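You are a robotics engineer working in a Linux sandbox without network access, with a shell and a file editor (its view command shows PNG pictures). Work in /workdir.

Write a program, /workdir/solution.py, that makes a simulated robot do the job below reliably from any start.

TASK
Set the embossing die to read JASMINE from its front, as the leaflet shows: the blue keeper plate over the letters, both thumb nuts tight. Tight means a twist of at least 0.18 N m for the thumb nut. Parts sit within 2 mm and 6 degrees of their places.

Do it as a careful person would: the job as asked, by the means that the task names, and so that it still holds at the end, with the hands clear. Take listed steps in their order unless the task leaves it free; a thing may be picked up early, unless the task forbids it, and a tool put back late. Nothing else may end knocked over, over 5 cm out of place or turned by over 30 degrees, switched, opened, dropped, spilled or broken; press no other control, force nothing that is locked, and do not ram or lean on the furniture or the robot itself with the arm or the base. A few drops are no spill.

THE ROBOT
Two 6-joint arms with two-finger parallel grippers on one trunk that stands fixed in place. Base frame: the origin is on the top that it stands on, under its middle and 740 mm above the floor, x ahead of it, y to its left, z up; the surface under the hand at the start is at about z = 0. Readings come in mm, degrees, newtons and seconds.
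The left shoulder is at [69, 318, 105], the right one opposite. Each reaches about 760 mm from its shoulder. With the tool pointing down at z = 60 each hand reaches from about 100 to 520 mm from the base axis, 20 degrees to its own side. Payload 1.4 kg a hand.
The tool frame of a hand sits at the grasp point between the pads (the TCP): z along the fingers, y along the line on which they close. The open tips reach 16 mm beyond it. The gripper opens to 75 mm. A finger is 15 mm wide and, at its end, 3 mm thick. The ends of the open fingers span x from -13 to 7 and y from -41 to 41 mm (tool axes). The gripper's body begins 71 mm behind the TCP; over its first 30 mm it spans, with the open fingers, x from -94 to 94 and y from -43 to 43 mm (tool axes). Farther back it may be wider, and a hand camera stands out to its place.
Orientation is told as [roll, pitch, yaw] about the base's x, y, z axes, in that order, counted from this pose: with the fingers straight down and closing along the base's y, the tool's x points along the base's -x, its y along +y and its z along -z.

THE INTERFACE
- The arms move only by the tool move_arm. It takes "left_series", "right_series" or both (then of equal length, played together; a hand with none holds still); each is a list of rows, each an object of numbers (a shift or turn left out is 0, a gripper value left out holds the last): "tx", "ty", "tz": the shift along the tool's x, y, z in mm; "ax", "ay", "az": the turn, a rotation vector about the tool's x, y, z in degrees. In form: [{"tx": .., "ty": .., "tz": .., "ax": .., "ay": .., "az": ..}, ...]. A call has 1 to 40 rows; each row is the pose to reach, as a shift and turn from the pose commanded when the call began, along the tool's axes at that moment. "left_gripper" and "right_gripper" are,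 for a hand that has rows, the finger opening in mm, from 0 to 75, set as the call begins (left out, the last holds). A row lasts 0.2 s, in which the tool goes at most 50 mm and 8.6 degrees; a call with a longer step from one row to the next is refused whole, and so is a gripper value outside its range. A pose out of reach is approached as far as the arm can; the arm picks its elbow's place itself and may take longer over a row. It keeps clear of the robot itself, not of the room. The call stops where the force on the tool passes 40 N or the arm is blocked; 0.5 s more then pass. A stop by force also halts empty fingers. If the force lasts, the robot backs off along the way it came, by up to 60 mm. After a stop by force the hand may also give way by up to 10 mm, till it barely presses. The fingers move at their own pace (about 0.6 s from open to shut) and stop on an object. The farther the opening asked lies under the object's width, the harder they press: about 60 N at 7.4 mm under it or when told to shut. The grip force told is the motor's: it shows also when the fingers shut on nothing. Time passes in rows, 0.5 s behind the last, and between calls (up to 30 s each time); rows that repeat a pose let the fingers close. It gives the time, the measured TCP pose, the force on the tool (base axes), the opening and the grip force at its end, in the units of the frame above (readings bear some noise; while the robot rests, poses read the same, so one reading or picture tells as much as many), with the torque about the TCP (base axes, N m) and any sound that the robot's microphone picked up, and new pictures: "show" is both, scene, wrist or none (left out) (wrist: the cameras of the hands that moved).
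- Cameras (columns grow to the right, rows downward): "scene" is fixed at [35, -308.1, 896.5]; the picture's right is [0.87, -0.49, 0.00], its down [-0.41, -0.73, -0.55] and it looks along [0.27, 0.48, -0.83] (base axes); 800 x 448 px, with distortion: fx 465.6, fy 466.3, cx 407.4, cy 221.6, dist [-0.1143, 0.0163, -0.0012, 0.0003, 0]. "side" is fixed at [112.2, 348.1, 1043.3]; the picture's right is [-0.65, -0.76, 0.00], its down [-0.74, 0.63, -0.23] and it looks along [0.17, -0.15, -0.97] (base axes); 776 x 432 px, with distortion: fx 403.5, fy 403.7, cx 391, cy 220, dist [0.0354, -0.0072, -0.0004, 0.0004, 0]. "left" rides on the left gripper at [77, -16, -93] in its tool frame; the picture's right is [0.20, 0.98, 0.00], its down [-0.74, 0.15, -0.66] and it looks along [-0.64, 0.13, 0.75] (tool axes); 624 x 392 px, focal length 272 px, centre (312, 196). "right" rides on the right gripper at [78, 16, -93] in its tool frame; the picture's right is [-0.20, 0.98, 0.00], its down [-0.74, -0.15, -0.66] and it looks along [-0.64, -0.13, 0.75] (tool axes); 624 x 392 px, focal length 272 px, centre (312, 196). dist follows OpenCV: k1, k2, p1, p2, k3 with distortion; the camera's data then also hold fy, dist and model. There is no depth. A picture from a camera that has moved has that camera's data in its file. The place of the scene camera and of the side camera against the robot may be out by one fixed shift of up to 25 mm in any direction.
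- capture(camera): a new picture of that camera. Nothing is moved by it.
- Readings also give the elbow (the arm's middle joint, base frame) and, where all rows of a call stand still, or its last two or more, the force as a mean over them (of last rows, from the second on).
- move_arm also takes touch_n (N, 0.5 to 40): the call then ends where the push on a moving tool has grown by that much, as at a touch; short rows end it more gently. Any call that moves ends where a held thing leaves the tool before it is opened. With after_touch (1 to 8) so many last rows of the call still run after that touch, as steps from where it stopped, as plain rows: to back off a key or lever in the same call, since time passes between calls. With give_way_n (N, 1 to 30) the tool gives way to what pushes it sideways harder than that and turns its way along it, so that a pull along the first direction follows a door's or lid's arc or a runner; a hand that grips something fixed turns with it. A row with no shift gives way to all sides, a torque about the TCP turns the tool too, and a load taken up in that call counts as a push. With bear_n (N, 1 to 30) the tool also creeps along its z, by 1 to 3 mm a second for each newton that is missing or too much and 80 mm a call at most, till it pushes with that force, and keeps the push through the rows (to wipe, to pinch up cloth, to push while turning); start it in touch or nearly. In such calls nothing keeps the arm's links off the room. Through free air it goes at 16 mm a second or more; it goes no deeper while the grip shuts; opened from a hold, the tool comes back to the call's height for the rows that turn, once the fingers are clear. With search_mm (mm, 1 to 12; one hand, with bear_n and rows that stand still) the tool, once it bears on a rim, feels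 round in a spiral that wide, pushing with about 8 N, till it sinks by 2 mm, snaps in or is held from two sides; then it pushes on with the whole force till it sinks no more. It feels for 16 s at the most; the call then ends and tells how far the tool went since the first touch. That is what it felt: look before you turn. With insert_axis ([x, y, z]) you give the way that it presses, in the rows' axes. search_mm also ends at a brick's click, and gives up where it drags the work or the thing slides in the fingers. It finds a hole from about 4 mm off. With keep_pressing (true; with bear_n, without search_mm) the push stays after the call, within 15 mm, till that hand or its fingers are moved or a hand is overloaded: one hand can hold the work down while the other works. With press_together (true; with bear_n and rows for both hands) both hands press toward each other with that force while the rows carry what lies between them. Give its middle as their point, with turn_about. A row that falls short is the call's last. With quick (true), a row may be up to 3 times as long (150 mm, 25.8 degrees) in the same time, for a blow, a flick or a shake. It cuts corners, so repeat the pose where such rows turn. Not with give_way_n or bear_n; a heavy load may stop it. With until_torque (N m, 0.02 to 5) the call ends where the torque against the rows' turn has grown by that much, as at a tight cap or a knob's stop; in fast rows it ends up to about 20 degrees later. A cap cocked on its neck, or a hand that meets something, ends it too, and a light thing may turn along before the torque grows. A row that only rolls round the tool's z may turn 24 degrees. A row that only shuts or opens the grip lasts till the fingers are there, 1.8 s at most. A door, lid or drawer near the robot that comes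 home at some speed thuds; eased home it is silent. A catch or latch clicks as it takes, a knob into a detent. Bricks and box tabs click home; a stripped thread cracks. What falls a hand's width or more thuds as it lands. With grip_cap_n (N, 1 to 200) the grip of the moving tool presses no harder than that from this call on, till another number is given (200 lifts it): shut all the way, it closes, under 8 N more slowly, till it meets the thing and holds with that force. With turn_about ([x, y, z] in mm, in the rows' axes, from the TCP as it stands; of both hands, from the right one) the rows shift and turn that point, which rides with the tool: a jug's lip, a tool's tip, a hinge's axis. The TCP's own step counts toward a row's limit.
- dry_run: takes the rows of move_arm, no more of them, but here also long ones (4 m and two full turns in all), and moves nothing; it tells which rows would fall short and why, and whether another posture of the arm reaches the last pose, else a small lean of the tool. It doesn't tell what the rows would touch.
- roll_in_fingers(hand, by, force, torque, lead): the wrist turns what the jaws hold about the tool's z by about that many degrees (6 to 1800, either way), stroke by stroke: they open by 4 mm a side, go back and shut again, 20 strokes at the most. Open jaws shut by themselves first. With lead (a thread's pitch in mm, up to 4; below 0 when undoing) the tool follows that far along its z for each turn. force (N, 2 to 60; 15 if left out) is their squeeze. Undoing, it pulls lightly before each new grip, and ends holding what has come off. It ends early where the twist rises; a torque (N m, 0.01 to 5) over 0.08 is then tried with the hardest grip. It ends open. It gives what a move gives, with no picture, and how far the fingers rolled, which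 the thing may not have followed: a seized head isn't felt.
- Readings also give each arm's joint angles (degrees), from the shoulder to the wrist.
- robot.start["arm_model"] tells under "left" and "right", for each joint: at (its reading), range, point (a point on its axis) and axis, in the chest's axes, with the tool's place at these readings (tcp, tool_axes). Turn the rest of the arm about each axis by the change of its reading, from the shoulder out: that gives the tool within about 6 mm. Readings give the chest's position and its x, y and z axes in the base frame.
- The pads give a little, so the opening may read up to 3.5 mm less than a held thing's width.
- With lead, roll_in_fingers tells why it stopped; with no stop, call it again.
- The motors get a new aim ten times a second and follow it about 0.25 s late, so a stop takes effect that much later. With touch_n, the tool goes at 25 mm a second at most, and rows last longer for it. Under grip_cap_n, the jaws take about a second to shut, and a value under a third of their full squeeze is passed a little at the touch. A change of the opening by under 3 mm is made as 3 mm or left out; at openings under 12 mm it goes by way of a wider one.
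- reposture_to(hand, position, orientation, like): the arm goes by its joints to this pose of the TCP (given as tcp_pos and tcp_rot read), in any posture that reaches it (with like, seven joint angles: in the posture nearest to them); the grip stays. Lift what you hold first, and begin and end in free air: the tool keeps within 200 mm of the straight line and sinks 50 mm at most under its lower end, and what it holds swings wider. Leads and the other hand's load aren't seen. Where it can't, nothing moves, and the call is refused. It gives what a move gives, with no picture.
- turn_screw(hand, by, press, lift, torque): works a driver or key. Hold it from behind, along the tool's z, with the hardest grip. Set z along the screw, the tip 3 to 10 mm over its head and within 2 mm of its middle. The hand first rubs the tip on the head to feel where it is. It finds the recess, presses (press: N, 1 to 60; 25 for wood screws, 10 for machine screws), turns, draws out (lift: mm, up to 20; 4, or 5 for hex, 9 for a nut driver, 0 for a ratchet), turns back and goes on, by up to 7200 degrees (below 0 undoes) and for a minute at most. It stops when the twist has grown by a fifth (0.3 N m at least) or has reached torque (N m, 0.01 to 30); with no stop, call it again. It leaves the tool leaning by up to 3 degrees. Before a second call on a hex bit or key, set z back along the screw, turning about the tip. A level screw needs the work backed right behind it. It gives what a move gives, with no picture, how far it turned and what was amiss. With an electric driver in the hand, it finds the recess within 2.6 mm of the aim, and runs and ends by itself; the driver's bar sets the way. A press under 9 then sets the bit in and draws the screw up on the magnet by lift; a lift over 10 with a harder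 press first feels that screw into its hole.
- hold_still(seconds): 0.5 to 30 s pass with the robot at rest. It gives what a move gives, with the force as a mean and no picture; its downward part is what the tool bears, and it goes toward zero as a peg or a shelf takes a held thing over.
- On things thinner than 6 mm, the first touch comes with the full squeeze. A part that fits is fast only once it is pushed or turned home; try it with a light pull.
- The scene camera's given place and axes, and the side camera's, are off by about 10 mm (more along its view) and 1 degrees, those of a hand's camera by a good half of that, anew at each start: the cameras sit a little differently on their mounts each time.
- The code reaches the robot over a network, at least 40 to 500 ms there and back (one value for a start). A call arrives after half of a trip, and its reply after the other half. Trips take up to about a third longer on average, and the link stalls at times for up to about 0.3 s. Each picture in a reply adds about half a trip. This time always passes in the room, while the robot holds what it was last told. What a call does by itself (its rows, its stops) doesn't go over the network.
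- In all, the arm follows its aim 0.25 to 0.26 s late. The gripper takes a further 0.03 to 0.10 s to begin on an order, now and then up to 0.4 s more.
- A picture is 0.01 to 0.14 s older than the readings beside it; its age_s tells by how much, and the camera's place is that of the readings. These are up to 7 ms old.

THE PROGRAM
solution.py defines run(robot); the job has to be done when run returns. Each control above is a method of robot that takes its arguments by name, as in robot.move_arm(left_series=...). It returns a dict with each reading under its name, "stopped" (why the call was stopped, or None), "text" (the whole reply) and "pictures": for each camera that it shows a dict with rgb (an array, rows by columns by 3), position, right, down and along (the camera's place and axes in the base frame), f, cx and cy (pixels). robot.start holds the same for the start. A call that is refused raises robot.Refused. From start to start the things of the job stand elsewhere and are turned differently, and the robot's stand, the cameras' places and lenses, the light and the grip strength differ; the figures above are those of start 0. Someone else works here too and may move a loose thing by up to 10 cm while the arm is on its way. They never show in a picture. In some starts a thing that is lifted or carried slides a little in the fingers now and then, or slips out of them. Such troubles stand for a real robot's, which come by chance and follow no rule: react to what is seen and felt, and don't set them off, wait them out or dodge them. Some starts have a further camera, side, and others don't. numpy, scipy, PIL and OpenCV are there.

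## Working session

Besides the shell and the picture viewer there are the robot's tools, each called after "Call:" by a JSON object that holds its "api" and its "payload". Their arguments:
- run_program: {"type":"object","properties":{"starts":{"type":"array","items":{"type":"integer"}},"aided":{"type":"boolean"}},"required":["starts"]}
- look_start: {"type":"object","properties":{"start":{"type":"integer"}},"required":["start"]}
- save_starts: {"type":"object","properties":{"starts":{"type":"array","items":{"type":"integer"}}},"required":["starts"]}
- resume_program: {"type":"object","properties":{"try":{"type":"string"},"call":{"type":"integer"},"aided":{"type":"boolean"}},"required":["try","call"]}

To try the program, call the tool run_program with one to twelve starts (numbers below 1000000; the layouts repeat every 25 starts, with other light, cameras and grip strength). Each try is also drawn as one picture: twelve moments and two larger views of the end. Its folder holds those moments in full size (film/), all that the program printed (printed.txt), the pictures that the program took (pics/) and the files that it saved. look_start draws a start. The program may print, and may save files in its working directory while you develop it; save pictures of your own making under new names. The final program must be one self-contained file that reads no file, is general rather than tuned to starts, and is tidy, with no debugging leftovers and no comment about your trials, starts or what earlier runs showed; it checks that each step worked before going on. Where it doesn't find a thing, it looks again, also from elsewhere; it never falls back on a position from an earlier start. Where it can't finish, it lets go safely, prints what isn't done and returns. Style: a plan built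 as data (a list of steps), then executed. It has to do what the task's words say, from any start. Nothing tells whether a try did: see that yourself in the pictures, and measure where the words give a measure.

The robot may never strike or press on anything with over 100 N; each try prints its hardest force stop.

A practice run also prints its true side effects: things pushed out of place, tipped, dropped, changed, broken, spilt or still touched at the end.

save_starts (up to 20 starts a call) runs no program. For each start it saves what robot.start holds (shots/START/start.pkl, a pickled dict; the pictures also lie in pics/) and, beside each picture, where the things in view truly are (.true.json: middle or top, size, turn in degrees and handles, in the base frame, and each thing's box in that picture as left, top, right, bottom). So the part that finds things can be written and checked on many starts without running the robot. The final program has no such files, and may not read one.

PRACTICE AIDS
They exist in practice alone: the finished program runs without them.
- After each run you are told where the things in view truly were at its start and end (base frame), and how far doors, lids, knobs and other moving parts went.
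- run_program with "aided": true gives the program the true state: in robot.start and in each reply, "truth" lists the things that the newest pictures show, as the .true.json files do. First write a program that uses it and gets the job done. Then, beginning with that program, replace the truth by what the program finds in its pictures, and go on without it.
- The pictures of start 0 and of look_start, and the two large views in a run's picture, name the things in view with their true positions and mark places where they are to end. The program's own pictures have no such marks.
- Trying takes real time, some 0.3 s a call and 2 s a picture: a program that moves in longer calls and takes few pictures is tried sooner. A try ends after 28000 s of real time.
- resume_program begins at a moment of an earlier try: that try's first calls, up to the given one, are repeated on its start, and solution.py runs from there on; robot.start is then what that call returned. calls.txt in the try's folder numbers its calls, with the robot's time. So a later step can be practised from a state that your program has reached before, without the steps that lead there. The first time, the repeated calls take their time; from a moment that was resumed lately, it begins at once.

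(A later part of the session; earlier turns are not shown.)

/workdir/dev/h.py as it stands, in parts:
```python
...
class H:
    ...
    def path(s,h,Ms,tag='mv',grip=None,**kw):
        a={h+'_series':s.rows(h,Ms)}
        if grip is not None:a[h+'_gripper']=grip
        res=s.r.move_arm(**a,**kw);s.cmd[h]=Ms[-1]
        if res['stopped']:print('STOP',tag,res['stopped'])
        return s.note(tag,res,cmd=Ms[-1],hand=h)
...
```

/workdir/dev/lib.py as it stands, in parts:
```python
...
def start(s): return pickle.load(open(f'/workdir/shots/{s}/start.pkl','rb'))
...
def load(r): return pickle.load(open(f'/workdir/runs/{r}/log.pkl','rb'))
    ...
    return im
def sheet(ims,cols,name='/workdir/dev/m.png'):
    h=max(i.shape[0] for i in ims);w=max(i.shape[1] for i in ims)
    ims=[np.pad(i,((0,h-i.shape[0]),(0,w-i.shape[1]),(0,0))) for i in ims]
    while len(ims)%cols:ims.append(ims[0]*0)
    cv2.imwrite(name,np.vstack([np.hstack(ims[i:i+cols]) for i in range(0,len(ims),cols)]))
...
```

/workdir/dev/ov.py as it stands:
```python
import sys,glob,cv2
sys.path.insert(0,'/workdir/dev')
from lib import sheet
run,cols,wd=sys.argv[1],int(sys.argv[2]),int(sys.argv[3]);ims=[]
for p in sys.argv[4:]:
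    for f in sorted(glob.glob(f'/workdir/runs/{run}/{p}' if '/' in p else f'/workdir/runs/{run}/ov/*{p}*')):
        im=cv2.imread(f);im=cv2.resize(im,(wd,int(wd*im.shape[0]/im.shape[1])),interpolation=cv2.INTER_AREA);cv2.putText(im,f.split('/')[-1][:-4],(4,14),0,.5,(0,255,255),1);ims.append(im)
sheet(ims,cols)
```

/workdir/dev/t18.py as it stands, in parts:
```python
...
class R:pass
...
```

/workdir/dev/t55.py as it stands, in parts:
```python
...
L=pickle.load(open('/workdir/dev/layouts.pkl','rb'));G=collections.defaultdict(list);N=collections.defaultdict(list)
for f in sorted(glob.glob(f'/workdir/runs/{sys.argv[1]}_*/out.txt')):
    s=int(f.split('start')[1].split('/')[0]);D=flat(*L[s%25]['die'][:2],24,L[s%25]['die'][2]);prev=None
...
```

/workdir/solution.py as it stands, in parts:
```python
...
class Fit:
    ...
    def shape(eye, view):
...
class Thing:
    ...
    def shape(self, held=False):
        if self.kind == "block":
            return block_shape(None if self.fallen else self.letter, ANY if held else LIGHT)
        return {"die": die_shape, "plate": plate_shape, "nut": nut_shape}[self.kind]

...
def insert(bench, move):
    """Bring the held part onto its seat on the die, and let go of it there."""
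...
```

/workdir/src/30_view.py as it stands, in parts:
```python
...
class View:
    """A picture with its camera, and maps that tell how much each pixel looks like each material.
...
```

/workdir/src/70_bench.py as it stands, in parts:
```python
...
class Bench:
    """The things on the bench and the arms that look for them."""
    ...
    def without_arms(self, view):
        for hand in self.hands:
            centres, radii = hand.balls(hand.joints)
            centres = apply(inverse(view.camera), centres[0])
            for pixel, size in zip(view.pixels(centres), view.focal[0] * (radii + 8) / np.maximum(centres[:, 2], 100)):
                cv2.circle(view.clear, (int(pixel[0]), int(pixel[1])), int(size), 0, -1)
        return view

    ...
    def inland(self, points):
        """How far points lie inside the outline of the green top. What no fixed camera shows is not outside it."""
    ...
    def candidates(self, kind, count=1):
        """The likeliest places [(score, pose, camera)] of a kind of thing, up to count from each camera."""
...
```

Call:
{"api": "run_program", "payload": {"starts": [117,118,122,127,144,151]}}

```text
start 117: the program ran to its end; ended at 2001 s after 726 calls; force stops 0; side effects: none; picture: runs/069_start117/film.png
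truly, at the start (base frame, mm): letter j block middle [322.0, 46.0, 19.0], turned 21.0 degrees; letter a block middle [277.0, 29.0, 19.0], turned 21.0 degrees; letter s block middle [301.0, 98.0, 19.0], turned 21.0 degrees; letter m block middle [167.0, 46.0, 19.0], turned 21.0 degrees; letter i block middle [257.0, 81.0, 19.0], turned 21.0 degrees; letter n block middle [143.0, -24.0, 19.0], turned 21.0 degrees; letter e block middle [188.0, -7.0, 19.0], turned 21.0 degrees; keeper plate middle [688.0, 97.0, 18.0], turned -17.0 degrees; thumb nut middle [726.0, -39.0, 9.0], turned -113.0 degrees; thumb nut middle [730.0, -131.0, 9.0], turned -2.0 degrees; leaflet middle [559.0, 317.0, 133.0], turned 5.0 degrees; letter l block middle [212.0, 63.0, 19.0], turned 21.0 degrees; letter tray middle [222.0, 37.0, 7.0], turned 21.0 degrees; letter o block middle [232.0, 11.0, 19.0], turned 21.0 degrees; plate rest middle [688.0, 97.0, 7.0], turned -17.0 degrees; letter t block middle [123.0, 28.0, 19.0], turned 21.0 degrees
truly, at the end (base frame, mm): letter j block middle [460.0, -40.0, 29.0], turned 1.0 degrees; letter a block middle [480.0, -40.0, 29.0], turned 0.0 degrees; letter s block middle [500.0, -40.0, 29.0], turned 0.0 degrees; letter m block middle [520.0, -40.0, 29.0], turned 1.0 degrees; letter i block middle [540.0, -40.0, 29.0], turned 0.0 degrees; letter n block middle [560.0, -40.0, 29.0], turned 0.0 degrees; letter e block middle [580.0, -40.0, 29.0], turned 0.0 degrees; keeper plate middle [519.0, -40.0, 28.0], turned 0.0 degrees; thumb nut middle [626.0, -40.0, 41.0], turned -117.0 degrees; thumb nut middle [414.0, -40.0, 41.0], turned 20.0 degrees; leaflet middle [559.0, 317.0, 133.0], turned 5.0 degrees; letter l block middle [212.0, 63.0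, 19.0], turned 21.0 degrees
done: find the die and its front
done: find the letters, the plate and the nuts
done: fetch the far parts
trouble with 'set the letter E': the right arm was stopped: stopped in row 8 (right hand): the held thing left the tool; the commanded pose is now the measured one
done: set the letter E
done: set the letter N
done: set the letter I
done: set the letter M
done: set the letter S
done: set the letter A
done: set the letter J
done: check the word
done: lay the keeper plate
the nut bears a twist of 0.39 N m
done: fasten nut 1
the nut bears a twist of 0.35 N m
done: fasten nut 2
done: clear the hands

start 118: the program ran to its end; ended at 1449 s after 566 calls; force stops 0; side effects: none; picture: runs/069_start118/film.png
truly, at the start (base frame, mm): letter j block middle [399.0, 418.0, 19.0], turned -79.0 degrees; letter a block middle [390.0, 465.0, 19.0], turned -79.0 degrees; letter s block middle [454.0, 429.0, 19.0], turned -79.0 degrees; letter m block middle [426.0, 570.0, 19.0], turned -79.0 degrees; letter i block middle [445.0, 476.0, 19.0], turned -79.0 degrees; letter n block middle [361.0, 606.0, 19.0], turned -79.0 degrees; letter e block middle [371.0, 559.0, 19.0], turned -79.0 degrees; keeper plate middle [455.0, 18.0, 18.0], turned -67.0 degrees; thumb nut middle [241.0, 67.0, 9.0], turned -128.0 degrees; thumb nut middle [247.0, -90.0, 9.0], turned 27.0 degrees; letter o block middle [380.0, 512.0, 19.0], turned -79.0 degrees; letter tray middle [408.0, 517.0, 7.0], turned -79.0 degrees; letter t block middle [416.0, 617.0, 19.0], turned -79.0 degrees; letter l block middle [435.0, 523.0, 19.0], turned -79.0 degrees; plate rest middle [455.0, 18.0, 7.0], turned -67.0 degrees
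truly, at the end (base frame, mm): letter j block middle [310.0, 290.0, 29.0], turned -90.0 degrees; letter a block middle [310.0, 270.0, 29.0], turned -90.0 degrees; letter s block middle [310.0, 250.0, 29.0], turned -91.0 degrees; letter m block middle [310.0, 230.0, 29.0], turned -90.0 degrees; letter i block middle [310.0, 210.0, 29.0], turned -90.0 degrees; letter n block middle [310.0, 190.0, 29.0], turned -90.0 degrees; letter e block middle [310.0, 170.0, 29.0], turned -90.0 degrees; keeper plate middle [311.0, 230.0, 28.0], turned -90.0 degrees; thumb nut middle [310.0, 336.0, 41.0], turned -77.0 degrees; thumb nut middle [310.0, 124.0, 41.0], turned 41.0 degrees; letter o block middle [380.0, 512.0, 19.0], turned -79.0 degrees; letter tray middle [408.0, 517.0, 7.0], turned -79.0 degrees; letter l block middle [435.0, 523.0, 19.0], turned -79.0 degrees; letter t block middle [416.0, 617.0, 19.0], turned -79.0 degrees; inner lid middle [270.0, -800.0, 8.0], turned -90.0 degrees; inner lid middle [260.0, -890.0, 8.0], turned -90.0 degrees
done: find the die and its front
done: find the letters, the plate and the nuts
done: fetch the far parts
done: set the letter E
done: set the letter N
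done: set the letter I
done: set the letter M
done: set the letter S
done: set the letter A
done: set the letter J
done: check the word
done: lay the keeper plate
the nut bears a twist of 0.35 N m
done: fasten nut 1
the nut bears a twist of 0.38 N m
done: fasten nut 2
done: clear the hands

start 122: the program ran to its end; ended at 1497 s after 614 calls; force stops 0; side effects: none; picture: runs/069_start122/film.png
truly, at the start (base frame, mm): letter j block middle [456.0, 338.0, 19.0], turned -149.0 degrees; letter a block middle [496.0, 363.0, 19.0], turned -149.0 degrees; letter s block middle [485.0, 290.0, 19.0], turned -149.0 degrees; letter m block middle [608.0, 365.0, 19.0], turned -149.0 degrees; letter i block middle [526.0, 315.0, 19.0], turned -149.0 degrees; letter n block middle [619.0, 438.0, 19.0], turned -149.0 degrees; letter e block middle [578.0, 413.0, 19.0], turned -149.0 degrees; keeper plate middle [261.0, -42.0, 18.0], turned -139.0 degrees; thumb nut middle [181.0, 151.0, 9.0], turned -24.0 degrees; thumb nut middle [99.0, -83.0, 9.0], turned -120.0 degrees; leaflet middle [508.0, -89.0, 133.0], turned -135.0 degrees; plate rest middle [261.0, -42.0, 7.0], turned -139.0 degrees; letter o block middle [537.0, 388.0, 19.0], turned -149.0 degrees; letter tray middle [552.0, 364.0, 7.0], turned -149.0 degrees
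truly, at the end (base frame, mm): letter j block middle [353.0, 198.0, 29.0], turned -135.0 degrees; letter a block middle [339.0, 184.0, 29.0], turned -135.0 degrees; letter s block middle [326.0, 170.0, 29.0], turned -135.0 degrees; letter m block middle [311.0, 156.0, 29.0], turned -135.0 degrees; letter i block middle [296.0, 141.0, 29.0], turned -135.0 degrees; letter n block middle [282.0, 127.0, 29.0], turned -135.0 degrees; letter e block middle [268.0, 113.0, 29.0], turned -135.0 degrees; keeper plate middle [310.0, 155.0, 28.0], turned -135.0 degrees; thumb nut middle [386.0, 231.0, 41.0], turned -108.0 degrees; thumb nut middle [236.0, 81.0, 41.0], turned 58.0 degrees; letter o block middle [537.0, 388.0, 19.0], turned -149.0 degrees; letter tray middle [552.0, 364.0, 7.0], turned -149.0 degrees; letter l block middle [567.0, 340.0, 19.0], turned -149.0 degrees
done: find the die and its front
done: find the letters, the plate and the nuts
done: fetch the far parts
done: set the letter E
done: set the letter N
done: set the letter I
done: set the letter M
done: set the letter S
done: set the letter A
done: set the letter J
done: check the word
done: lay the keeper plate
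the nut bears a twist of 0.42 N m
done: fasten nut 1
the nut bears a twist of 0.42 N m
done: fasten nut 2
done: clear the hands

start 127: the program ran to its end; ended at 2098 s after 796 calls; force stops 0; side effects: none; picture: runs/069_start127/film.png
truly, at the start (base frame, mm): letter j block middle [362.0, 113.0, 19.0], turned 11.0 degrees; letter a block middle [315.0, 104.0, 19.0], turned 11.0 degrees; letter s block middle [352.0, 168.0, 19.0], turned 11.0 degrees; letter m block middle [210.0, 141.0, 19.0], turned 11.0 degrees; letter i block middle [304.0, 159.0, 19.0], turned 11.0 degrees; letter n block middle [173.0, 77.0, 19.0], turned 11.0 degrees; letter e block middle [221.0, 86.0, 19.0], turned 11.0 degrees; keeper plate middle [753.0, 138.0, 18.0], turned 24.0 degrees; thumb nut middle [548.0, -90.0, 9.0], turned 172.0 degrees; thumb nut middle [792.0, -51.0, 9.0], turned 21.0 degrees; leaflet middle [422.0, 366.0, 133.0], turned -3.0 degrees; letter l block middle [257.0, 150.0, 19.0], turned 11.0 degrees; letter tray middle [263.0, 122.0, 7.0], turned 11.0 degrees; letter o block middle [268.0, 95.0, 19.0], turned 11.0 degrees; letter t block middle [163.0, 132.0, 19.0], turned 11.0 degrees; plate rest middle [753.0, 138.0, 7.0], turned 24.0 degrees
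truly, at the end (base frame, mm): letter j block middle [410.0, 10.0, 29.0], turned -1.0 degrees; letter a block middle [430.0, 10.0, 29.0], turned -1.0 degrees; letter s block middle [450.0, 10.0, 29.0], turned -1.0 degrees; letter m block middle [470.0, 10.0, 29.0], turned 0.0 degrees; letter i block middle [490.0, 10.0, 29.0], turned -1.0 degrees; letter n block middle [510.0, 10.0, 29.0], turned 0.0 degrees; letter e block middle [530.0, 10.0, 29.0], turned -1.0 degrees; keeper plate middle [470.0, 10.0, 28.0], turned 0.0 degrees; thumb nut middle [576.0, 10.0, 41.0], turned 158.0 degrees; thumb nut middle [364.0, 10.0, 41.0], turned 1.0 degrees; leaflet middle [422.0, 366.0, 133.0], turned -3.0 degrees; letter t block middle [163.0, 132.0, 19.0], turned 11.0 degrees; letter l block middle [257.0, 150.0, 19.0], turned 11.0 degrees
done: find the die and its front
done: find the letters, the plate and the nuts
done: fetch the far parts
done: set the letter J
done: set the letter A
done: set the letter S
done: set the letter M
done: set the letter I
done: set the letter N
done: set the letter E
done: check the word
done: lay the keeper plate
the nut bears a twist of 0.40 N m
done: fasten nut 1
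the nut bears a twist of 0.36 N m
done: fasten nut 2
done: clear the hands

start 144: the program ran to its end; ended at 1631 s after 598 calls; force stops 0; side effects: none; picture: runs/069_start144/film.png
truly, at the start (base frame, mm): letter j block middle [495.0, 373.0, 19.0], turned -154.0 degrees; letter a block middle [539.0, 394.0, 19.0], turned -154.0 degrees; letter s block middle [520.0, 322.0, 19.0], turned -154.0 degrees; letter m block middle [649.0, 385.0, 19.0], turned -154.0 degrees; letter i block middle [563.0, 343.0, 19.0], turned -154.0 degrees; letter n block middle [668.0, 456.0, 19.0], turned -154.0 degrees; letter e block middle [625.0, 435.0, 19.0], turned -154.0 degrees; keeper plate middle [202.0, -40.0, 18.0], turned -130.0 degrees; thumb nut middle [131.0, 168.0, 9.0], turned -160.0 degrees; thumb nut middle [101.0, 30.0, 9.0], turned -112.0 degrees; leaflet middle [503.0, -41.0, 133.0], turned -139.0 degrees; plate rest middle [202.0, -40.0, 7.0], turned -130.0 degrees
truly, at the end (base frame, mm): letter j block middle [354.0, 268.0, 29.0], turned -136.0 degrees; letter a block middle [339.0, 255.0, 29.0], turned -136.0 degrees; letter s block middle [325.0, 240.0, 29.0], turned -135.0 degrees; letter m block middle [311.0, 227.0, 29.0], turned -135.0 degrees; letter i block middle [297.0, 212.0, 29.0], turned -136.0 degrees; letter n block middle [283.0, 198.0, 29.0], turned -135.0 degrees; letter e block middle [269.0, 184.0, 29.0], turned -135.0 degrees; keeper plate middle [312.0, 227.0, 28.0], turned -135.0 degrees; thumb nut middle [236.0, 151.0, 41.0], turned -172.0 degrees; thumb nut middle [386.0, 301.0, 41.0], turned 30.0 degrees; letter o block middle [582.0, 414.0, 19.0], turned -154.0 degrees; letter tray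 middle [594.0, 389.0, 7.0], turned -154.0 degrees; letter l block middle [606.0, 364.0, 19.0], turned -154.0 degrees
done: find the die and its front
done: find the letters, the plate and the nuts
done: fetch the far parts
done: set the letter E
done: set the letter N
done: set the letter I
done: set the letter M
done: set the letter S
done: set the letter A
trouble with 'set the letter J': the left arm was stopped: stopped in row 11 (left hand): the held thing left the tool; the commanded pose is now the measured one
done: set the letter J
done: check the word
done: lay the keeper plate
the nut bears a twist of 0.39 N m
done: fasten nut 1
the nut bears a twist of 0.35 N m
done: fasten nut 2
done: clear the hands

start 151: the program ran to its end; ended at 1936 s after 727 calls; force stops 0; side effects: none; picture: runs/069_start151/film.png
truly, at the start (base frame, mm): letter j block middle [282.0, 100.0, 19.0], turned 0.0 degrees; letter a block middle [234.0, 100.0, 19.0], turned 0.0 degrees; letter s block middle [281.0, 156.0, 19.0], turned 0.0 degrees; letter m block middle [137.0, 155.0, 19.0], turned 0.0 degrees; letter i block middle [233.0, 156.0, 19.0], turned 0.0 degrees; letter n block middle [90.0, 99.0, 19.0], turned 0.0 degrees; letter e block middle [138.0, 99.0, 19.0], turned 0.0 degrees; keeper plate middle [712.0, 175.0, 18.0], turned -7.0 degrees; thumb nut middle [643.0, 58.0, 9.0], turned 109.0 degrees; thumb nut middle [765.0, -102.0, 9.0], turned 8.0 degrees; leaflet middle [470.0, 371.0, 133.0], turned 2.0 degrees; letter l block middle [185.0, 155.0, 19.0], turned 0.0 degrees; letter tray middle [186.0, 127.0, 7.0], turned 0.0 degrees; letter o block middle [186.0, 99.0, 19.0], turned 0.0 degrees; letter t block middle [89.0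, 155.0, 19.0], turned 0.0 degrees; plate rest middle [712.0, 175.0, 7.0], turned -7.0 degrees
truly, at the end (base frame, mm): letter j block middle [410.0, 10.0, 29.0], turned 0.0 degrees; letter a block middle [430.0, 10.0, 29.0], turned -1.0 degrees; letter s block middle [450.0, 10.0, 29.0], turned 0.0 degrees; letter m block middle [470.0, 10.0, 29.0], turned -1.0 degrees; letter i block middle [490.0, 10.0, 29.0], turned 0.0 degrees; letter n block middle [510.0, 10.0, 29.0], turned -1.0 degrees; letter e block middle [530.0, 10.0, 29.0], turned -1.0 degrees; keeper plate middle [469.0, 10.0, 28.0], turned 0.0 degrees; thumb nut middle [576.0, 10.0, 41.0], turned 78.0 degrees; thumb nut middle [364.0, 10.0, 41.0], turned 56.0 degrees; leaflet middle [470.0, 371.0, 133.0], turned 2.0 degrees; letter l block middle [185.0, 155.0, 19.0], turned 0.0 degrees; letter t block middle [89.0, 155.0, 19.0], turned 0.0 degrees; letter tray middle [186.0, 127.0, 7.0], turned 0.0 degrees
done: find the die and its front
done: find the letters, the plate and the nuts
done: fetch the far parts
done: set the letter J
done: set the letter A
done: set the letter S
done: set the letter M
done: set the letter I
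done: set the letter N
done: set the letter E
done: check the word
done: lay the keeper plate
the nut bears a twist of 0.37 N m
done: fasten nut 1
the nut bears a twist of 0.38 N m
done: fasten nut 2
done: clear the hands
```

```bash
cd /workdir
cmp solution.py runs/069_start117/solution.py && echo same
cat > dev/ends.py <<'E'
import cv2,glob,sys,os
sys.path.insert(0,'/workdir/dev')
if os.path.exists('/workdir/dev/m.png'):os.remove('/workdir/dev/m.png')
from lib import sheet
ims=[]
for d in sorted(glob.glob(f'/workdir/runs/{sys.argv[1]}_*')):
    fs=sorted(glob.glob(d+'/film/*'))
    for f in (fs[0],fs[-1]):
        im=cv2.imread(f);im=cv2.resize(im,(500,int(500*im.shape[0]/im.shape[1])),interpolation=cv2.INTER_AREA);cv2.putText(im,d[-3:]+' '+f.split('/')[-1][3:-4],(4,14),0,.5,(0,255,255),1);ims.append(im)
sheet(ims,4)
E
python3 dev/ends.py 069
```

```text
same
```

View /workdir/dev/m.png

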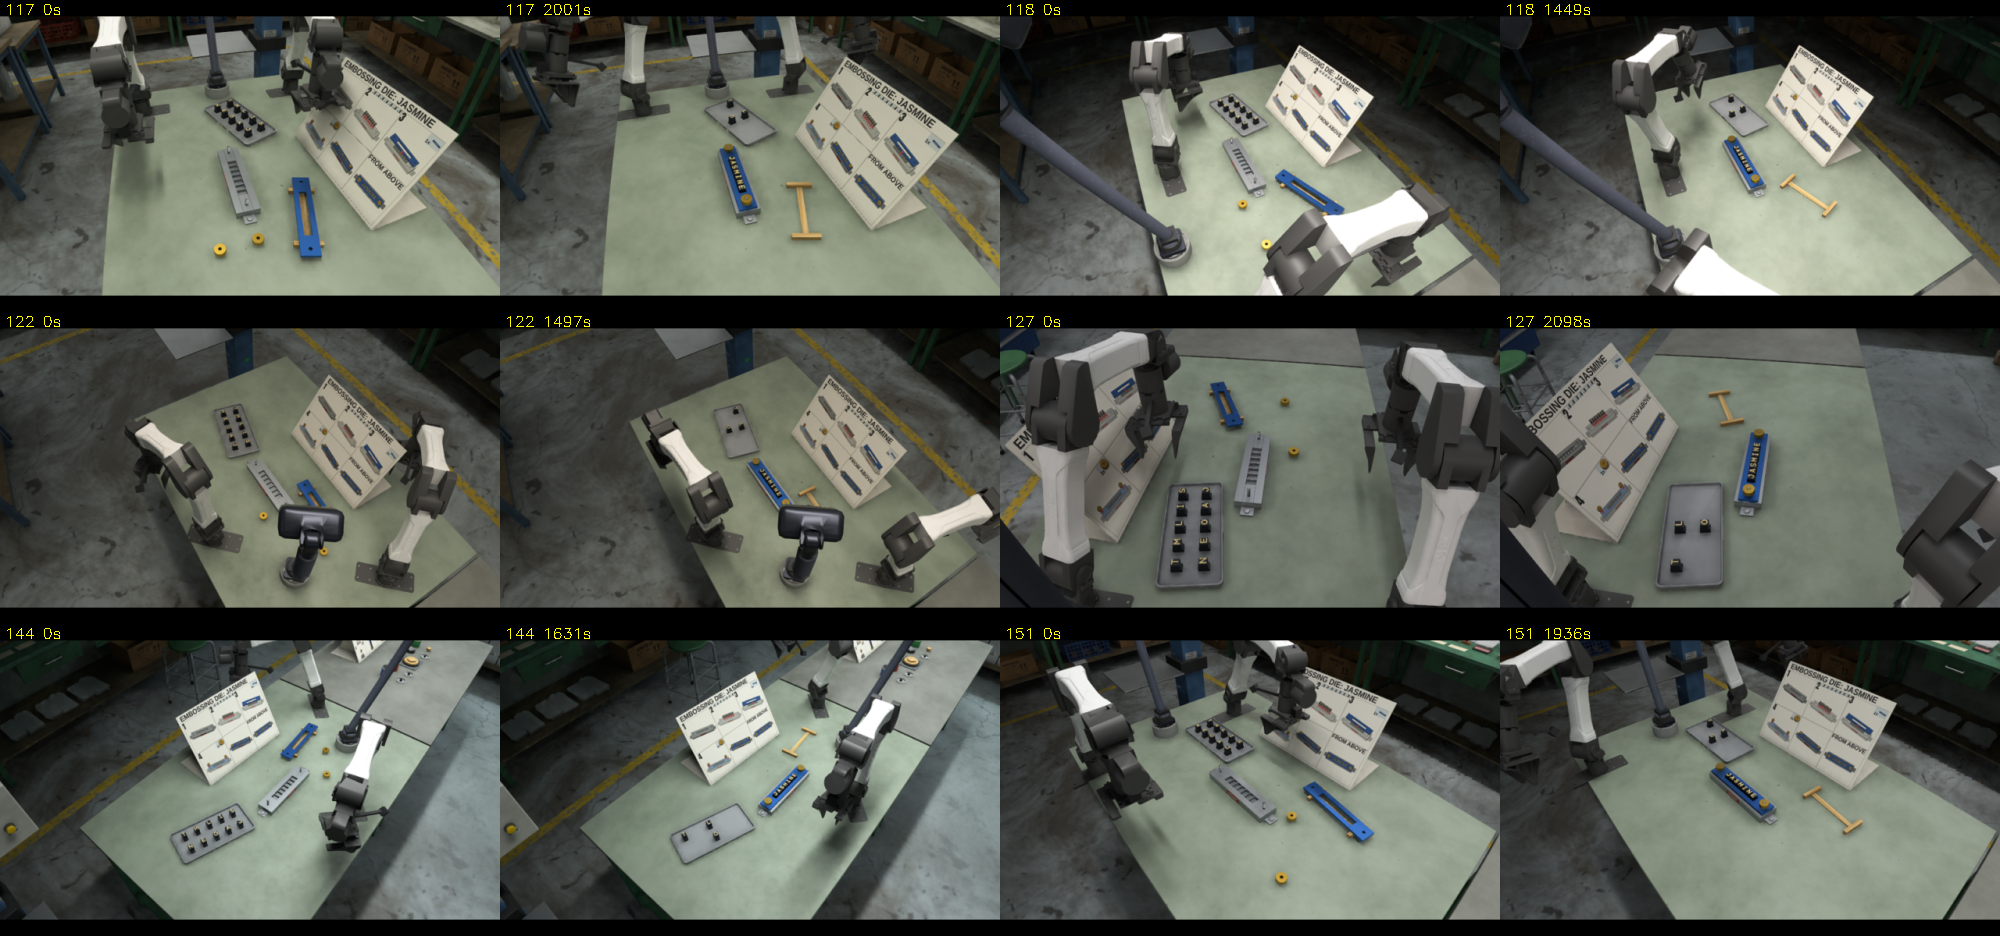

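Call:
{"api": "run_program", "payload": {"starts": [130,131,134,135,141,121]}}

```text
start 130: the program ran to its end; ended at 2528 s after 992 calls; force stops 0; side effects: none; picture: runs/070_start130/film.png
truly, at the start (base frame, mm): letter j block middle [357.0, 135.0, 19.0], turned -7.0 degrees; letter a block middle [309.0, 141.0, 19.0], turned -7.0 degrees; letter s block middle [364.0, 190.0, 19.0], turned -7.0 degrees; letter m block middle [221.0, 208.0, 19.0], turned -7.0 degrees; letter i block middle [316.0, 196.0, 19.0], turned -7.0 degrees; letter n block middle [166.0, 159.0, 19.0], turned -7.0 degrees; letter e block middle [214.0, 153.0, 19.0], turned -7.0 degrees; keeper plate middle [672.0, 189.0, 18.0], turned -5.0 degrees; thumb nut middle [494.0, -73.0, 9.0], turned -44.0 degrees; thumb nut middle [743.0, 112.0, 9.0], turned 81.0 degrees; leaflet middle [485.0, 380.0, 133.0], turned 1.0 degrees; letter l block middle [269.0, 202.0, 19.0], turned -7.0 degrees; letter tray middle [265.0, 175.0, 7.0], turned -7.0 degrees; letter o block middle [262.0, 147.0, 19.0], turned -7.0 degrees; letter t block middle [173.0, 214.0, 19.0], turned -7.0 degrees; plate rest middle [672.0, 189.0, 7.0], turned -5.0 degrees
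truly, at the end (base frame, mm): letter j block middle [410.0, 10.0, 29.0], turned -1.0 degrees; letter a block middle [430.0, 10.0, 29.0], turned 0.0 degrees; letter s block middle [450.0, 10.0, 29.0], turned 0.0 degrees; letter m block middle [470.0, 10.0, 29.0], turned 0.0 degrees; letter i block middle [490.0, 10.0, 29.0], turned -1.0 degrees; letter n block middle [510.0, 10.0, 29.0], turned -1.0 degrees; letter e block middle [530.0, 10.0, 29.0], turned 0.0 degrees; keeper plate middle [471.0, 11.0, 28.0], turned 0.0 degrees; thumb nut middle [576.0, 10.0, 41.0], turned -66.0 degrees; thumb nut middle [364.0, 10.0, 41.0], turned 25.0 degrees; letter t block middle [173.0, 214.0, 19.0], turned -7.0 degrees; letter l block middle [269.0, 202.0, 19.0], turned -7.0 degrees; leaflet middle [485.0, 380.0, 133.0], turned 1.0 degrees; letter tray middle [265.0, 175.0, 7.0], turned -7.0 degrees; letter o block middle [262.0, 147.0, 19.0], turned -7.0 degrees
done: find the die and its front
done: find the letters, the plate and the nuts
done: fetch the far parts
done: set the letter J
done: set the letter A
done: set the letter S
done: set the letter M
done: set the letter I
done: set the letter N
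done: set the letter E
done: check the word
done: lay the keeper plate
trouble with 'fasten nut 1': the nut does not come down tight
the nut bears a twist of 0.38 N m
done: fasten nut 1
the nut bears a twist of 0.40 N m
done: fasten nut 2
done: clear the hands

start 131: the program ran to its end; ended at 1594 s after 657 calls; force stops 0; side effects: none; picture: runs/070_start131/film.png
truly, at the start (base frame, mm): letter j block middle [462.0, 411.0, 19.0], turned -152.0 degrees; letter a block middle [504.0, 433.0, 19.0], turned -152.0 degrees; letter s block middle [488.0, 361.0, 19.0], turned -152.0 degrees; letter m block middle [615.0, 428.0, 19.0], turned -152.0 degrees; letter i block middle [530.0, 383.0, 19.0], turned -152.0 degrees; letter n block middle [632.0, 500.0, 19.0], turned -152.0 degrees; letter e block middle [589.0, 478.0, 19.0], turned -152.0 degrees; keeper plate middle [235.0, -5.0, 18.0], turned -156.0 degrees; thumb nut middle [167.0, 97.0, 9.0], turned -159.0 degrees; thumb nut middle [77.0, 85.0, 9.0], turned -138.0 degrees; leaflet middle [494.0, -34.0, 133.0], turned -138.0 degrees; plate rest middle [235.0, -5.0, 7.0], turned -156.0 degrees; letter o block middle [547.0, 455.0, 19.0], turned -152.0 degrees
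truly, at the end (base frame, mm): letter j block middle [353.0, 269.0, 29.0], turned -135.0 degrees; letter a block middle [339.0, 254.0, 29.0], turned -136.0 degrees; letter s block middle [325.0, 240.0, 29.0], turned -136.0 degrees; letter m block middle [311.0, 226.0, 29.0], turned -136.0 degrees; letter i block middle [297.0, 212.0, 29.0], turned -135.0 degrees; letter n block middle [283.0, 198.0, 29.0], turned -136.0 degrees; letter e block middle [269.0, 184.0, 29.0], turned -136.0 degrees; keeper plate middle [310.0, 226.0, 28.0], turned -135.0 degrees; thumb nut middle [386.0, 301.0, 41.0], turned -80.0 degrees; thumb nut middle [236.0, 151.0, 41.0], turned -97.0 degrees; letter o block middle [547.0, 456.0, 19.0], turned -152.0 degrees; letter tray middle [560.0, 431.0, 7.0], turned -152.0 degrees; letter l block middle [573.0, 406.0, 19.0], turned -152.0 degrees
done: find the die and its front
done: find the letters, the plate and the nuts
done: fetch the far parts
done: set the letter E
done: set the letter N
done: set the letter I
done: set the letter M
done: set the letter S
done: set the letter A
done: set the letter J
done: check the word
done: lay the keeper plate
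the nut bears a twist of 0.39 N m
done: fasten nut 1
the nut bears a twist of 0.45 N m
done: fasten nut 2
done: clear the hands

start 134: the program ran to its end; ended at 1374 s after 569 calls; force stops 0; side effects: none; picture: runs/070_start134/film.png
truly, at the start (base frame, mm): letter j block middle [439.0, 361.0, 19.0], turned -66.0 degrees; letter a block middle [419.0, 405.0, 19.0], turned -66.0 degrees; letter s block middle [490.0, 384.0, 19.0], turned -66.0 degrees; letter m block middle [431.0, 515.0, 19.0], turned -66.0 degrees; letter i block middle [470.0, 428.0, 19.0], turned -66.0 degrees; letter n block middle [360.0, 536.0, 19.0], turned -66.0 degrees; letter e block middle [380.0, 492.0, 19.0], turned -66.0 degrees; keeper plate middle [459.0, -148.0, 18.0], turned -105.0 degrees; thumb nut middle [451.0, 57.0, 9.0], turned 25.0 degrees; thumb nut middle [312.0, -216.0, 9.0], turned -62.0 degrees; plate rest middle [459.0, -148.0, 7.0], turned -105.0 degrees; letter t block middle [411.0, 559.0, 19.0], turned -66.0 degrees; letter o block middle [400.0, 448.0, 19.0], turned -66.0 degrees; letter tray middle [425.0, 460.0, 7.0], turned -66.0 degrees; letter l block middle [451.0, 472.0, 19.0], turned -66.0 degrees; leaflet middle [660.0, 63.0, 133.0], turned -97.0 degrees
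truly, at the end (base frame, mm): letter j block middle [310.0, 190.0, 29.0], turned -91.0 degrees; letter a block middle [310.0, 170.0, 29.0], turned -91.0 degrees; letter s block middle [310.0, 150.0, 29.0], turned -91.0 degrees; letter m block middle [310.0, 130.0, 29.0], turned -91.0 degrees; letter i block middle [310.0, 110.0, 29.0], turned -90.0 degrees; letter n block middle [310.0, 90.0, 29.0], turned -90.0 degrees; letter e block middle [310.0, 70.0, 29.0], turned -90.0 degrees; keeper plate middle [310.0, 130.0, 28.0], turned -90.0 degrees; thumb nut middle [310.0, 236.0, 41.0], turned 10.0 degrees; thumb nut middle [310.0, 24.0, 41.0], turned -60.0 degrees; letter o block middle [400.0, 448.0, 19.0], turned -66.0 degrees; letter t block middle [411.0, 559.0, 19.0], turned -66.0 degrees; letter tray middle [425.0, 460.0, 7.0], turned -66.0 degrees; letter l block middle [451.0, 472.0, 19.0], turned -66.0 degrees; inner lid middle [270.0, -900.0, 8.0], turned -90.0 degrees
done: find the die and its front
done: find the letters, the plate and the nuts
done: fetch the far parts
done: set the letter J
done: set the letter A
done: set the letter S
done: set the letter M
done: set the letter I
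done: set the letter N
done: set the letter E
done: check the word
done: lay the keeper plate
the nut bears a twist of 0.40 N m
done: fasten nut 1
the nut bears a twist of 0.43 N m
done: fasten nut 2
done: clear the hands

start 135: the program ran to its end; ended at 2391 s after 795 calls; force stops 0; side effects: none; picture: runs/070_start135/film.png
truly, at the start (base frame, mm): letter j block middle [334.0, 122.0, 19.0], turned 22.0 degrees; letter a block middle [289.0, 104.0, 19.0], turned 22.0 degrees; letter s block middle [313.0, 174.0, 19.0], turned 22.0 degrees; letter m block middle [179.0, 120.0, 19.0], turned 22.0 degrees; letter i block middle [268.0, 156.0, 19.0], turned 22.0 degrees; letter n block middle [155.0, 50.0, 19.0], turned 22.0 degrees; letter e block middle [200.0, 68.0, 19.0], turned 22.0 degrees; keeper plate middle [666.0, 140.0, 18.0], turned 19.0 degrees; thumb nut middle [536.0, -69.0, 9.0], turned -127.0 degrees; thumb nut middle [695.0, -84.0, 9.0], turned 143.0 degrees; leaflet middle [489.0, 360.0, 133.0], turned -6.0 degrees; letter l block middle [224.0, 138.0, 19.0], turned 22.0 degrees; letter tray middle [234.0, 112.0, 7.0], turned 22.0 degrees; letter o block middle [245.0, 86.0, 19.0], turned 22.0 degrees; letter t block middle [135.0, 102.0, 19.0], turned 22.0 degrees; plate rest middle [666.0, 140.0, 7.0], turned 19.0 degrees
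truly, at the end (base frame, mm): letter j block middle [410.0, 10.0, 29.0], turned 0.0 degrees; letter a block middle [430.0, 10.0, 29.0], turned -1.0 degrees; letter s block middle [450.0, 10.0, 29.0], turned 179.0 degrees; letter m block middle [470.0, 10.0, 29.0], turned -1.0 degrees; letter i block middle [490.0, 10.0, 29.0], turned -1.0 degrees; letter n block middle [510.0, 10.0, 29.0], turned 0.0 degrees; letter e block middle [530.0, 10.0, 29.0], turned -1.0 degrees; keeper plate middle [470.0, 10.0, 28.0], turned 0.0 degrees; thumb nut middle [576.0, 10.0, 41.0], turned -176.0 degrees; thumb nut middle [364.0, 10.0, 41.0], turned -178.0 degrees; leaflet middle [489.0, 360.0, 133.0], turned -6.0 degrees; letter l block middle [223.0, 138.0, 19.0], turned 22.0 degrees; letter t block middle [134.0, 102.0, 19.0], turned 22.0 degrees; letter tray middle [234.0, 112.0, 7.0], turned 22.0 degrees
done: find the die and its front
done: find the letters, the plate and the nuts
done: fetch the far parts
done: set the letter J
done: set the letter A
trouble with 'set the letter S': the left arm was stopped: stopped in row 11 (left hand): the held thing left the tool; the commanded pose is now the measured one
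done: set the letter S
done: set the letter M
done: set the letter I
done: set the letter N
trouble with 'set the letter E': the left arm was stopped: stopped in row 7 (left hand): the held thing left the tool; the commanded pose is now the measured one
done: set the letter E
done: check the word
done: lay the keeper plate
the nut bears a twist of 0.39 N m
done: fasten nut 1
the nut bears a twist of 0.44 N m
done: fasten nut 2
done: clear the hands

start 141: the program ran to its end; ended at 1452 s after 587 calls; force stops 0; side effects: none; picture: runs/070_start141/film.png
truly, at the start (base frame, mm): letter j block middle [361.0, 297.0, 19.0], turned -145.0 degrees; letter a block middle [401.0, 324.0, 19.0], turned -145.0 degrees; letter s block middle [393.0, 251.0, 19.0], turned -145.0 degrees; letter m block middle [512.0, 332.0, 19.0], turned -145.0 degrees; letter i block middle [433.0, 278.0, 19.0], turned -145.0 degrees; letter n block middle [520.0, 406.0, 19.0], turned -145.0 degrees; letter e block middle [480.0, 378.0, 19.0], turned -145.0 degrees; keeper plate middle [16.0, -133.0, 18.0], turned -137.0 degrees; thumb nut middle [41.0, 153.0, 9.0], turned -92.0 degrees; thumb nut middle [-135.0, 9.0, 9.0], turned -51.0 degrees; letter o block middle [441.0, 351.0, 19.0], turned -145.0 degrees; letter l block middle [472.0, 305.0, 19.0], turned -145.0 degrees; letter tray middle [456.0, 328.0, 7.0], turned -145.0 degrees; letter t block middle [551.0, 360.0, 19.0], turned -145.0 degrees; leaflet middle [444.0, 7.0, 133.0], turned -137.0 degrees; plate rest middle [16.0, -133.0, 7.0], turned -137.0 degrees
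truly, at the end (base frame, mm): letter j block middle [212.0, 198.0, 29.0], turned -136.0 degrees; letter a block middle [198.0, 184.0, 29.0], turned -135.0 degrees; letter s block middle [184.0, 170.0, 29.0], turned -135.0 degrees; letter m block middle [170.0, 156.0, 29.0], turned -135.0 degrees; letter i block middle [155.0, 141.0, 29.0], turned -135.0 degrees; letter n block middle [141.0, 128.0, 29.0], turned -135.0 degrees; letter e block middle [128.0, 113.0, 29.0], turned -135.0 degrees; keeper plate middle [169.0, 156.0, 28.0], turned -135.0 degrees; thumb nut middle [245.0, 231.0, 41.0], turned -40.0 degrees; thumb nut middle [95.0, 81.0, 41.0], turned -110.0 degrees; letter o block middle [441.0, 351.0, 19.0], turned -145.0 degrees; letter tray middle [456.0, 328.0, 7.0], turned -145.0 degrees; letter l block middle [472.0, 305.0, 19.0], turned -145.0 degrees; letter t block middle [551.0, 360.0, 19.0], turned -145.0 degrees; plate rest middle [16.0, -133.0, 7.0], turned -137.0 degrees
done: find the die and its front
done: find the letters, the plate and the nuts
done: fetch the far parts
done: set the letter E
done: set the letter N
done: set the letter I
done: set the letter M
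done: set the letter S
done: set the letter A
done: set the letter J
done: check the word
trouble with 'lay the keeper plate': the left arm falls short
done: lay the keeper plate
the nut bears a twist of 0.39 N m
done: fasten nut 1
the nut bears a twist of 0.38 N m
done: fasten nut 2
done: clear the hands

start 121: the program ran to its end; ended at 1069 s after 315 calls; force stops 0; side effects: none; picture: runs/070_start121/film.png
truly, at the start (base frame, mm): letter j block middle [280.0, 487.0, 19.0], turned -110.0 degrees; letter a block middle [297.0, 532.0, 19.0], turned -110.0 degrees; letter s block middle [333.0, 468.0, 19.0], turned -110.0 degrees; letter m block middle [382.0, 603.0, 19.0], turned -110.0 degrees; letter i block middle [349.0, 513.0, 19.0], turned -110.0 degrees; letter n block middle [345.0, 667.0, 19.0], turned -110.0 degrees; letter e block middle [329.0, 622.0, 19.0], turned -110.0 degrees; keeper plate middle [437.0, 22.0, 18.0], turned -59.0 degrees; thumb nut middle [230.0, 42.0, 9.0], turned 125.0 degrees; thumb nut middle [221.0, -52.0, 9.0], turned -119.0 degrees; letter o block middle [313.0, 577.0, 19.0], turned -110.0 degrees; letter tray middle [339.0, 568.0, 7.0], turned -110.0 degrees; letter l block middle [365.0, 558.0, 19.0], turned -110.0 degrees; letter t block middle [398.0, 649.0, 19.0], turned -110.0 degrees; plate rest middle [437.0, 22.0, 7.0], turned -59.0 degrees
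truly, at the end (base frame, mm): letter j block middle [280.0, 487.0, 19.0], turned -110.0 degrees; letter a block middle [297.0, 532.0, 19.0], turned -110.0 degrees; letter s block middle [333.0, 468.0, 19.0], turned -110.0 degrees; letter m block middle [382.0, 603.0, 19.0], turned -110.0 degrees; letter i block middle [349.0, 513.0, 19.0], turned -110.0 degrees; letter n block middle [345.0, 667.0, 19.0], turned -110.0 degrees; letter e block middle [329.0, 622.0, 19.0], turned -110.0 degrees; keeper plate middle [437.0, 22.0, 18.0], turned -59.0 degrees; thumb nut middle [230.0, 42.0, 9.0], turned 125.0 degrees; thumb nut middle [221.0, -52.0, 9.0], turned -119.0 degrees; letter o block middle [313.0, 577.0, 19.0], turned -110.0 degrees; inner lid middle [270.0, -800.0, 8.0], turned -90.0 degrees; letter tray middle [339.0, 568.0, 7.0], turned -110.0 degrees; letter l block middle [365.0, 558.0, 19.0], turned -110.0 degrees
done: find the die and its front
done: find the letters, the plate and the nuts
done: fetch the far parts
trouble with 'set the letter J': the left arm falls short
trouble with 'set the letter J': the letter J is nowhere to be seen
trouble with 'set the letter J': the letter J is out of reach
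trouble with 'set the letter J': the letter J is out of reach
trouble with 'set the letter J': the letter J is out of reach
trouble with 'set the letter J': the right arm falls short
done: clear the hands
NOT DONE: set the letter J; set the letter A; set the letter S; set the letter M; set the letter I; set the letter N; set the letter E; check the word; lay the keeper plate; fasten nut 1; fasten nut 2
```

```bash
cd /workdir
grep -n "STROKES = " -A16 src/34_shapes.py | cut -c1-200; sed -n '50,90p' runs/070_start121/calls.txt | awk '{printf "%s:%s%s ", $1,$2, ($4=="move_arm"?"":"R")}'; ls runs/070_start121/pics | grep png | tr '\n' ' ' | head -c 900
```

```text
53:STROKES = {
54-    "J": [[(-0.8, 6.2), (4.3, 6.2), (4.3, -2.5), (3, -5.2), (0, -6.2), (-3, -5.2), (-4.5, -2.5)]],
55-    "A": [[(-5.2, -6.2), (0, 6.2), (5.2, -6.2)], [(-3.4, -2), (3.4, -2)]],
56-    "S": [[(4.3, 4), (2.5, 5.8), (0, 6.2), (-3, 5.5), (-4.4, 3.3), (-3, 1), (3, -1), (4.4, -3.3), (3, -5.5),
57-           (0, -6.2), (-2.5, -5.8), (-4.3, -4)]],
58-    "M": [[(-5.2, -6.2), (-5.2, 6.2), (0, -2), (5.2, 6.2), (5.2, -6.2)]],
59-    "I": [[(-2.6, 6.2), (2.6, 6.2)], [(0, 6.2), (0, -6.2)], [(-2.6, -6.2), (2.6, -6.2)]],
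60-    "N": [[(-4.6, -6.2), (-4.6, 6.2), (4.6, -6.2), (4.6, 6.2)]],
61-    "E": [[(4.3, 6.2), (-4.5, 6.2), (-4.5, -6.2), (4.3, -6.2)], [(-4.5, 0), (3, 0)]],
62-    "T": [[(-5, 6.2), (5, 6.2)], [(0, 6.2), (0, -6.2)]],
63-    "O": [[(5.2 * np.cos(a), 6.2 * np.sin(a)) for a in np.linspace(0, 2 * np.pi, 13)]],
64-    "L": [[(-4, 6.2), (-4, -6.2), (4.3, -6.2)]],
65-}
66-
67-
68-def stroke_ends(letter):
69-    return np.array([(a, b) for line in STROKES[letter] for a, b in zip(line, line[1:])], float)
50:133.5 51:134.3 52:137.4 53:138.2 54:140.1 55:140.9 56:142.2 57:143.1 58:149.9 59:150.7 60:154.7 61:155.5 62:157.8 63:158.7 64:168.1 65:168.9 66:172.9 67:173.7 68:183.5 69:184.3 70:185.6 71:186.4 72:189.8 73:190.7 74:196.8 75:197.6 76:200.2 77:201.0 78:215.1 79:217.1 80:217.9 81:219.9 82:220.8 83:223.4 84:224.2 85:235.9 86:236.8 87:237.9 88:238.7 89:244.8 90:245.6 000_left.png 000_right.png 000_scene.png 000_side.png 006_scene.png 007_side.png 011_left.png 013_left.png 014_left.png 017_left.png 020_left.png 023_left.png 026_left.png 028_left.png 031_left.png 037_right.png 039_right.png 040_right.png 045_right.png 054_right.png 058_right.png 060_right.png 063_right.png 067_left.png 070_left.png 072_left.png 074_left.png 077_left.png 079_left.png 082_left.png 085_left.png 087_left.png 090_left.png 092_left.png 094_left.png 097_left.png 099_left.png 103_left.png 105_left.png 107_left.png 110_left.png 112_left.png 114_left.png 118_left.png 127_left.png 138_left.png 140_left.png 181_left.png 183_left.png 187_right.png 190_left.png 193_left.png 195_left.png 197_left.png 199_left.png 201_left.png 204_left.png 206_left.png 208_left.png 213_left.png 215_left.png 219_right.png 222_left.png 228_right.png 232_left.png 234_left.png 237_left.png 241_left.png 24
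```

View /workdir/runs/070_start121/film.png

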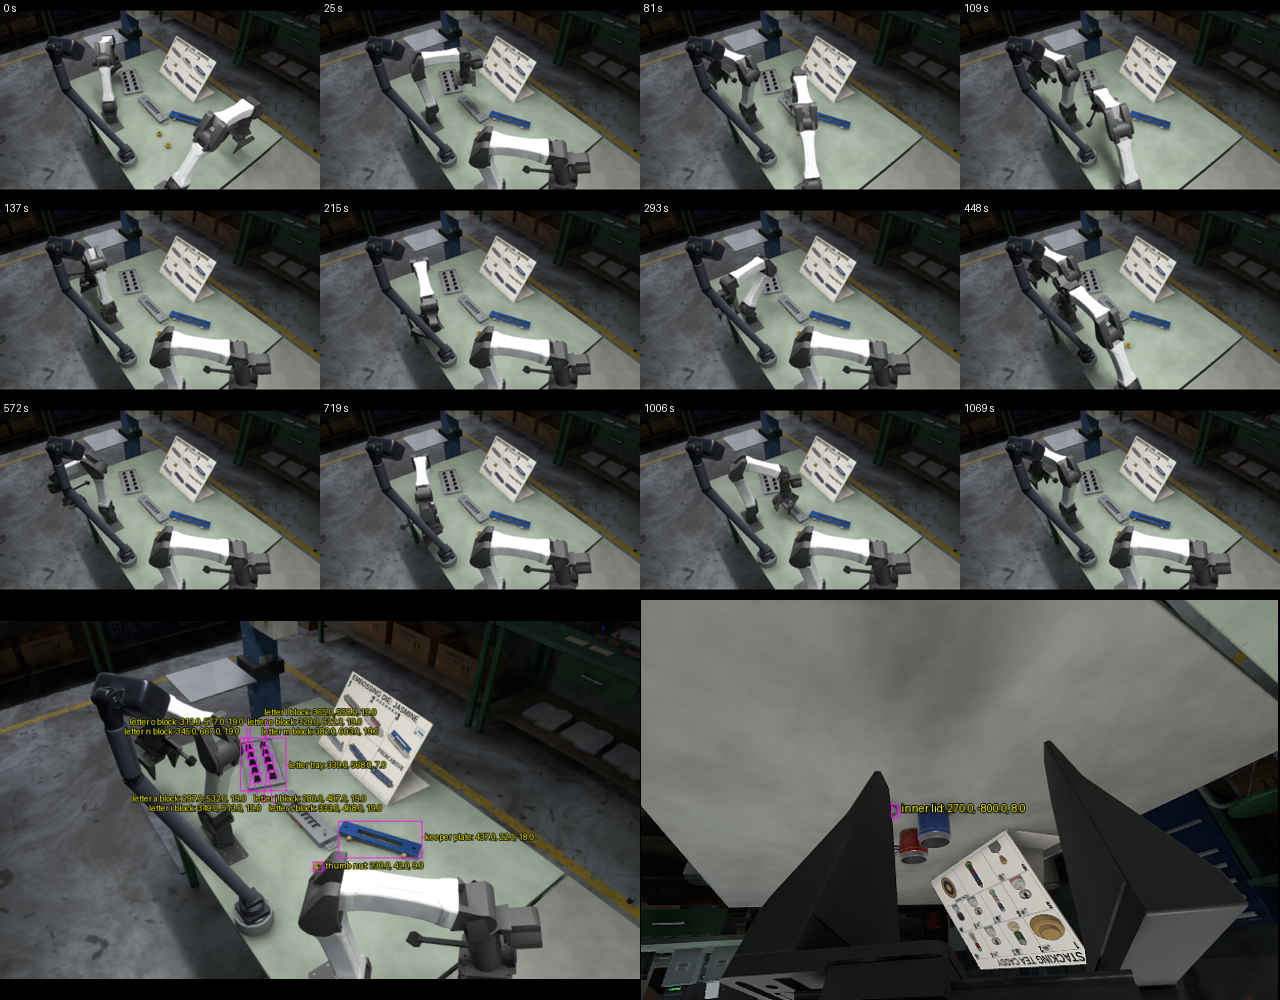

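```bash
cd /workdir && rm -f dev/m.png; python3 dev/ov.py 070_start121 4 480 'pics/00[67]*.png' 'pics/06[7-9]*.png' 'pics/07*.png' 'pics/08*.png'; cat > dev/t88.py <<'E'
from t18 import *
import json
def pic(f):
    d=json.load(open(f+'.json'));d=d.get('camera',d) if isinstance(d.get('camera'),dict) else d
    d['rgb']=cv2.imread(f+'.png')[...,::-1];return d
r=R();r.start=start(21);b=Bench(r)
for h in b.hands:h.joints=np.array((-50,-18,108,65,90,0.))
D='/workdir/runs/070_start121/pics/'
b.views={n:b.without_arms(View(pic(D+f))) for n,f in (('scene','006_scene'),('side','007_side'))}
for kind in ('die','tray','plate'):print(kind,[(round(s,2),w[:2,3].round().tolist(),n,round(b.inland(w[None,:3,3])[0])) for s,w,n in b.candidates(kind,3)])
E
cd dev; timeout 100 python3 t88.py
```

```text
die [(1.15, [300.0, 245.0], 'side', 370), (1.12, [300.0, 275.0], 'scene', 370), (0.94, [300.0, 285.0], 'side', 370), (0.94, [300.0, 205.0], 'side', 370), (0.94, [300.0, 235.0], 'scene', 370), (0.92, [300.0, 315.0], 'scene', 370)]
tray [(0.24, [125.0, 525.0], 'scene', 191), (0.24, [325.0, 620.0], 'scene', 296), (0.23, [330.0, 590.0], 'side', 326), (0.22, [135.0, 565.0], 'scene', 200), (0.19, [235.0, 675.0], 'side', 239), (0.18, [240.0, 565.0], 'side', 305)]
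plate [(0.96, [430.0, 35.0], 'side', 377), (0.9, [430.0, 65.0], 'scene', 377), (0.59, [450.0, 0.0], 'side', 358), (0.59, [450.0, 30.0], 'scene', 357), (0.58, [410.0, 70.0], 'side', 397), (0.53, [410.0, 100.0], 'scene', 396)]
```

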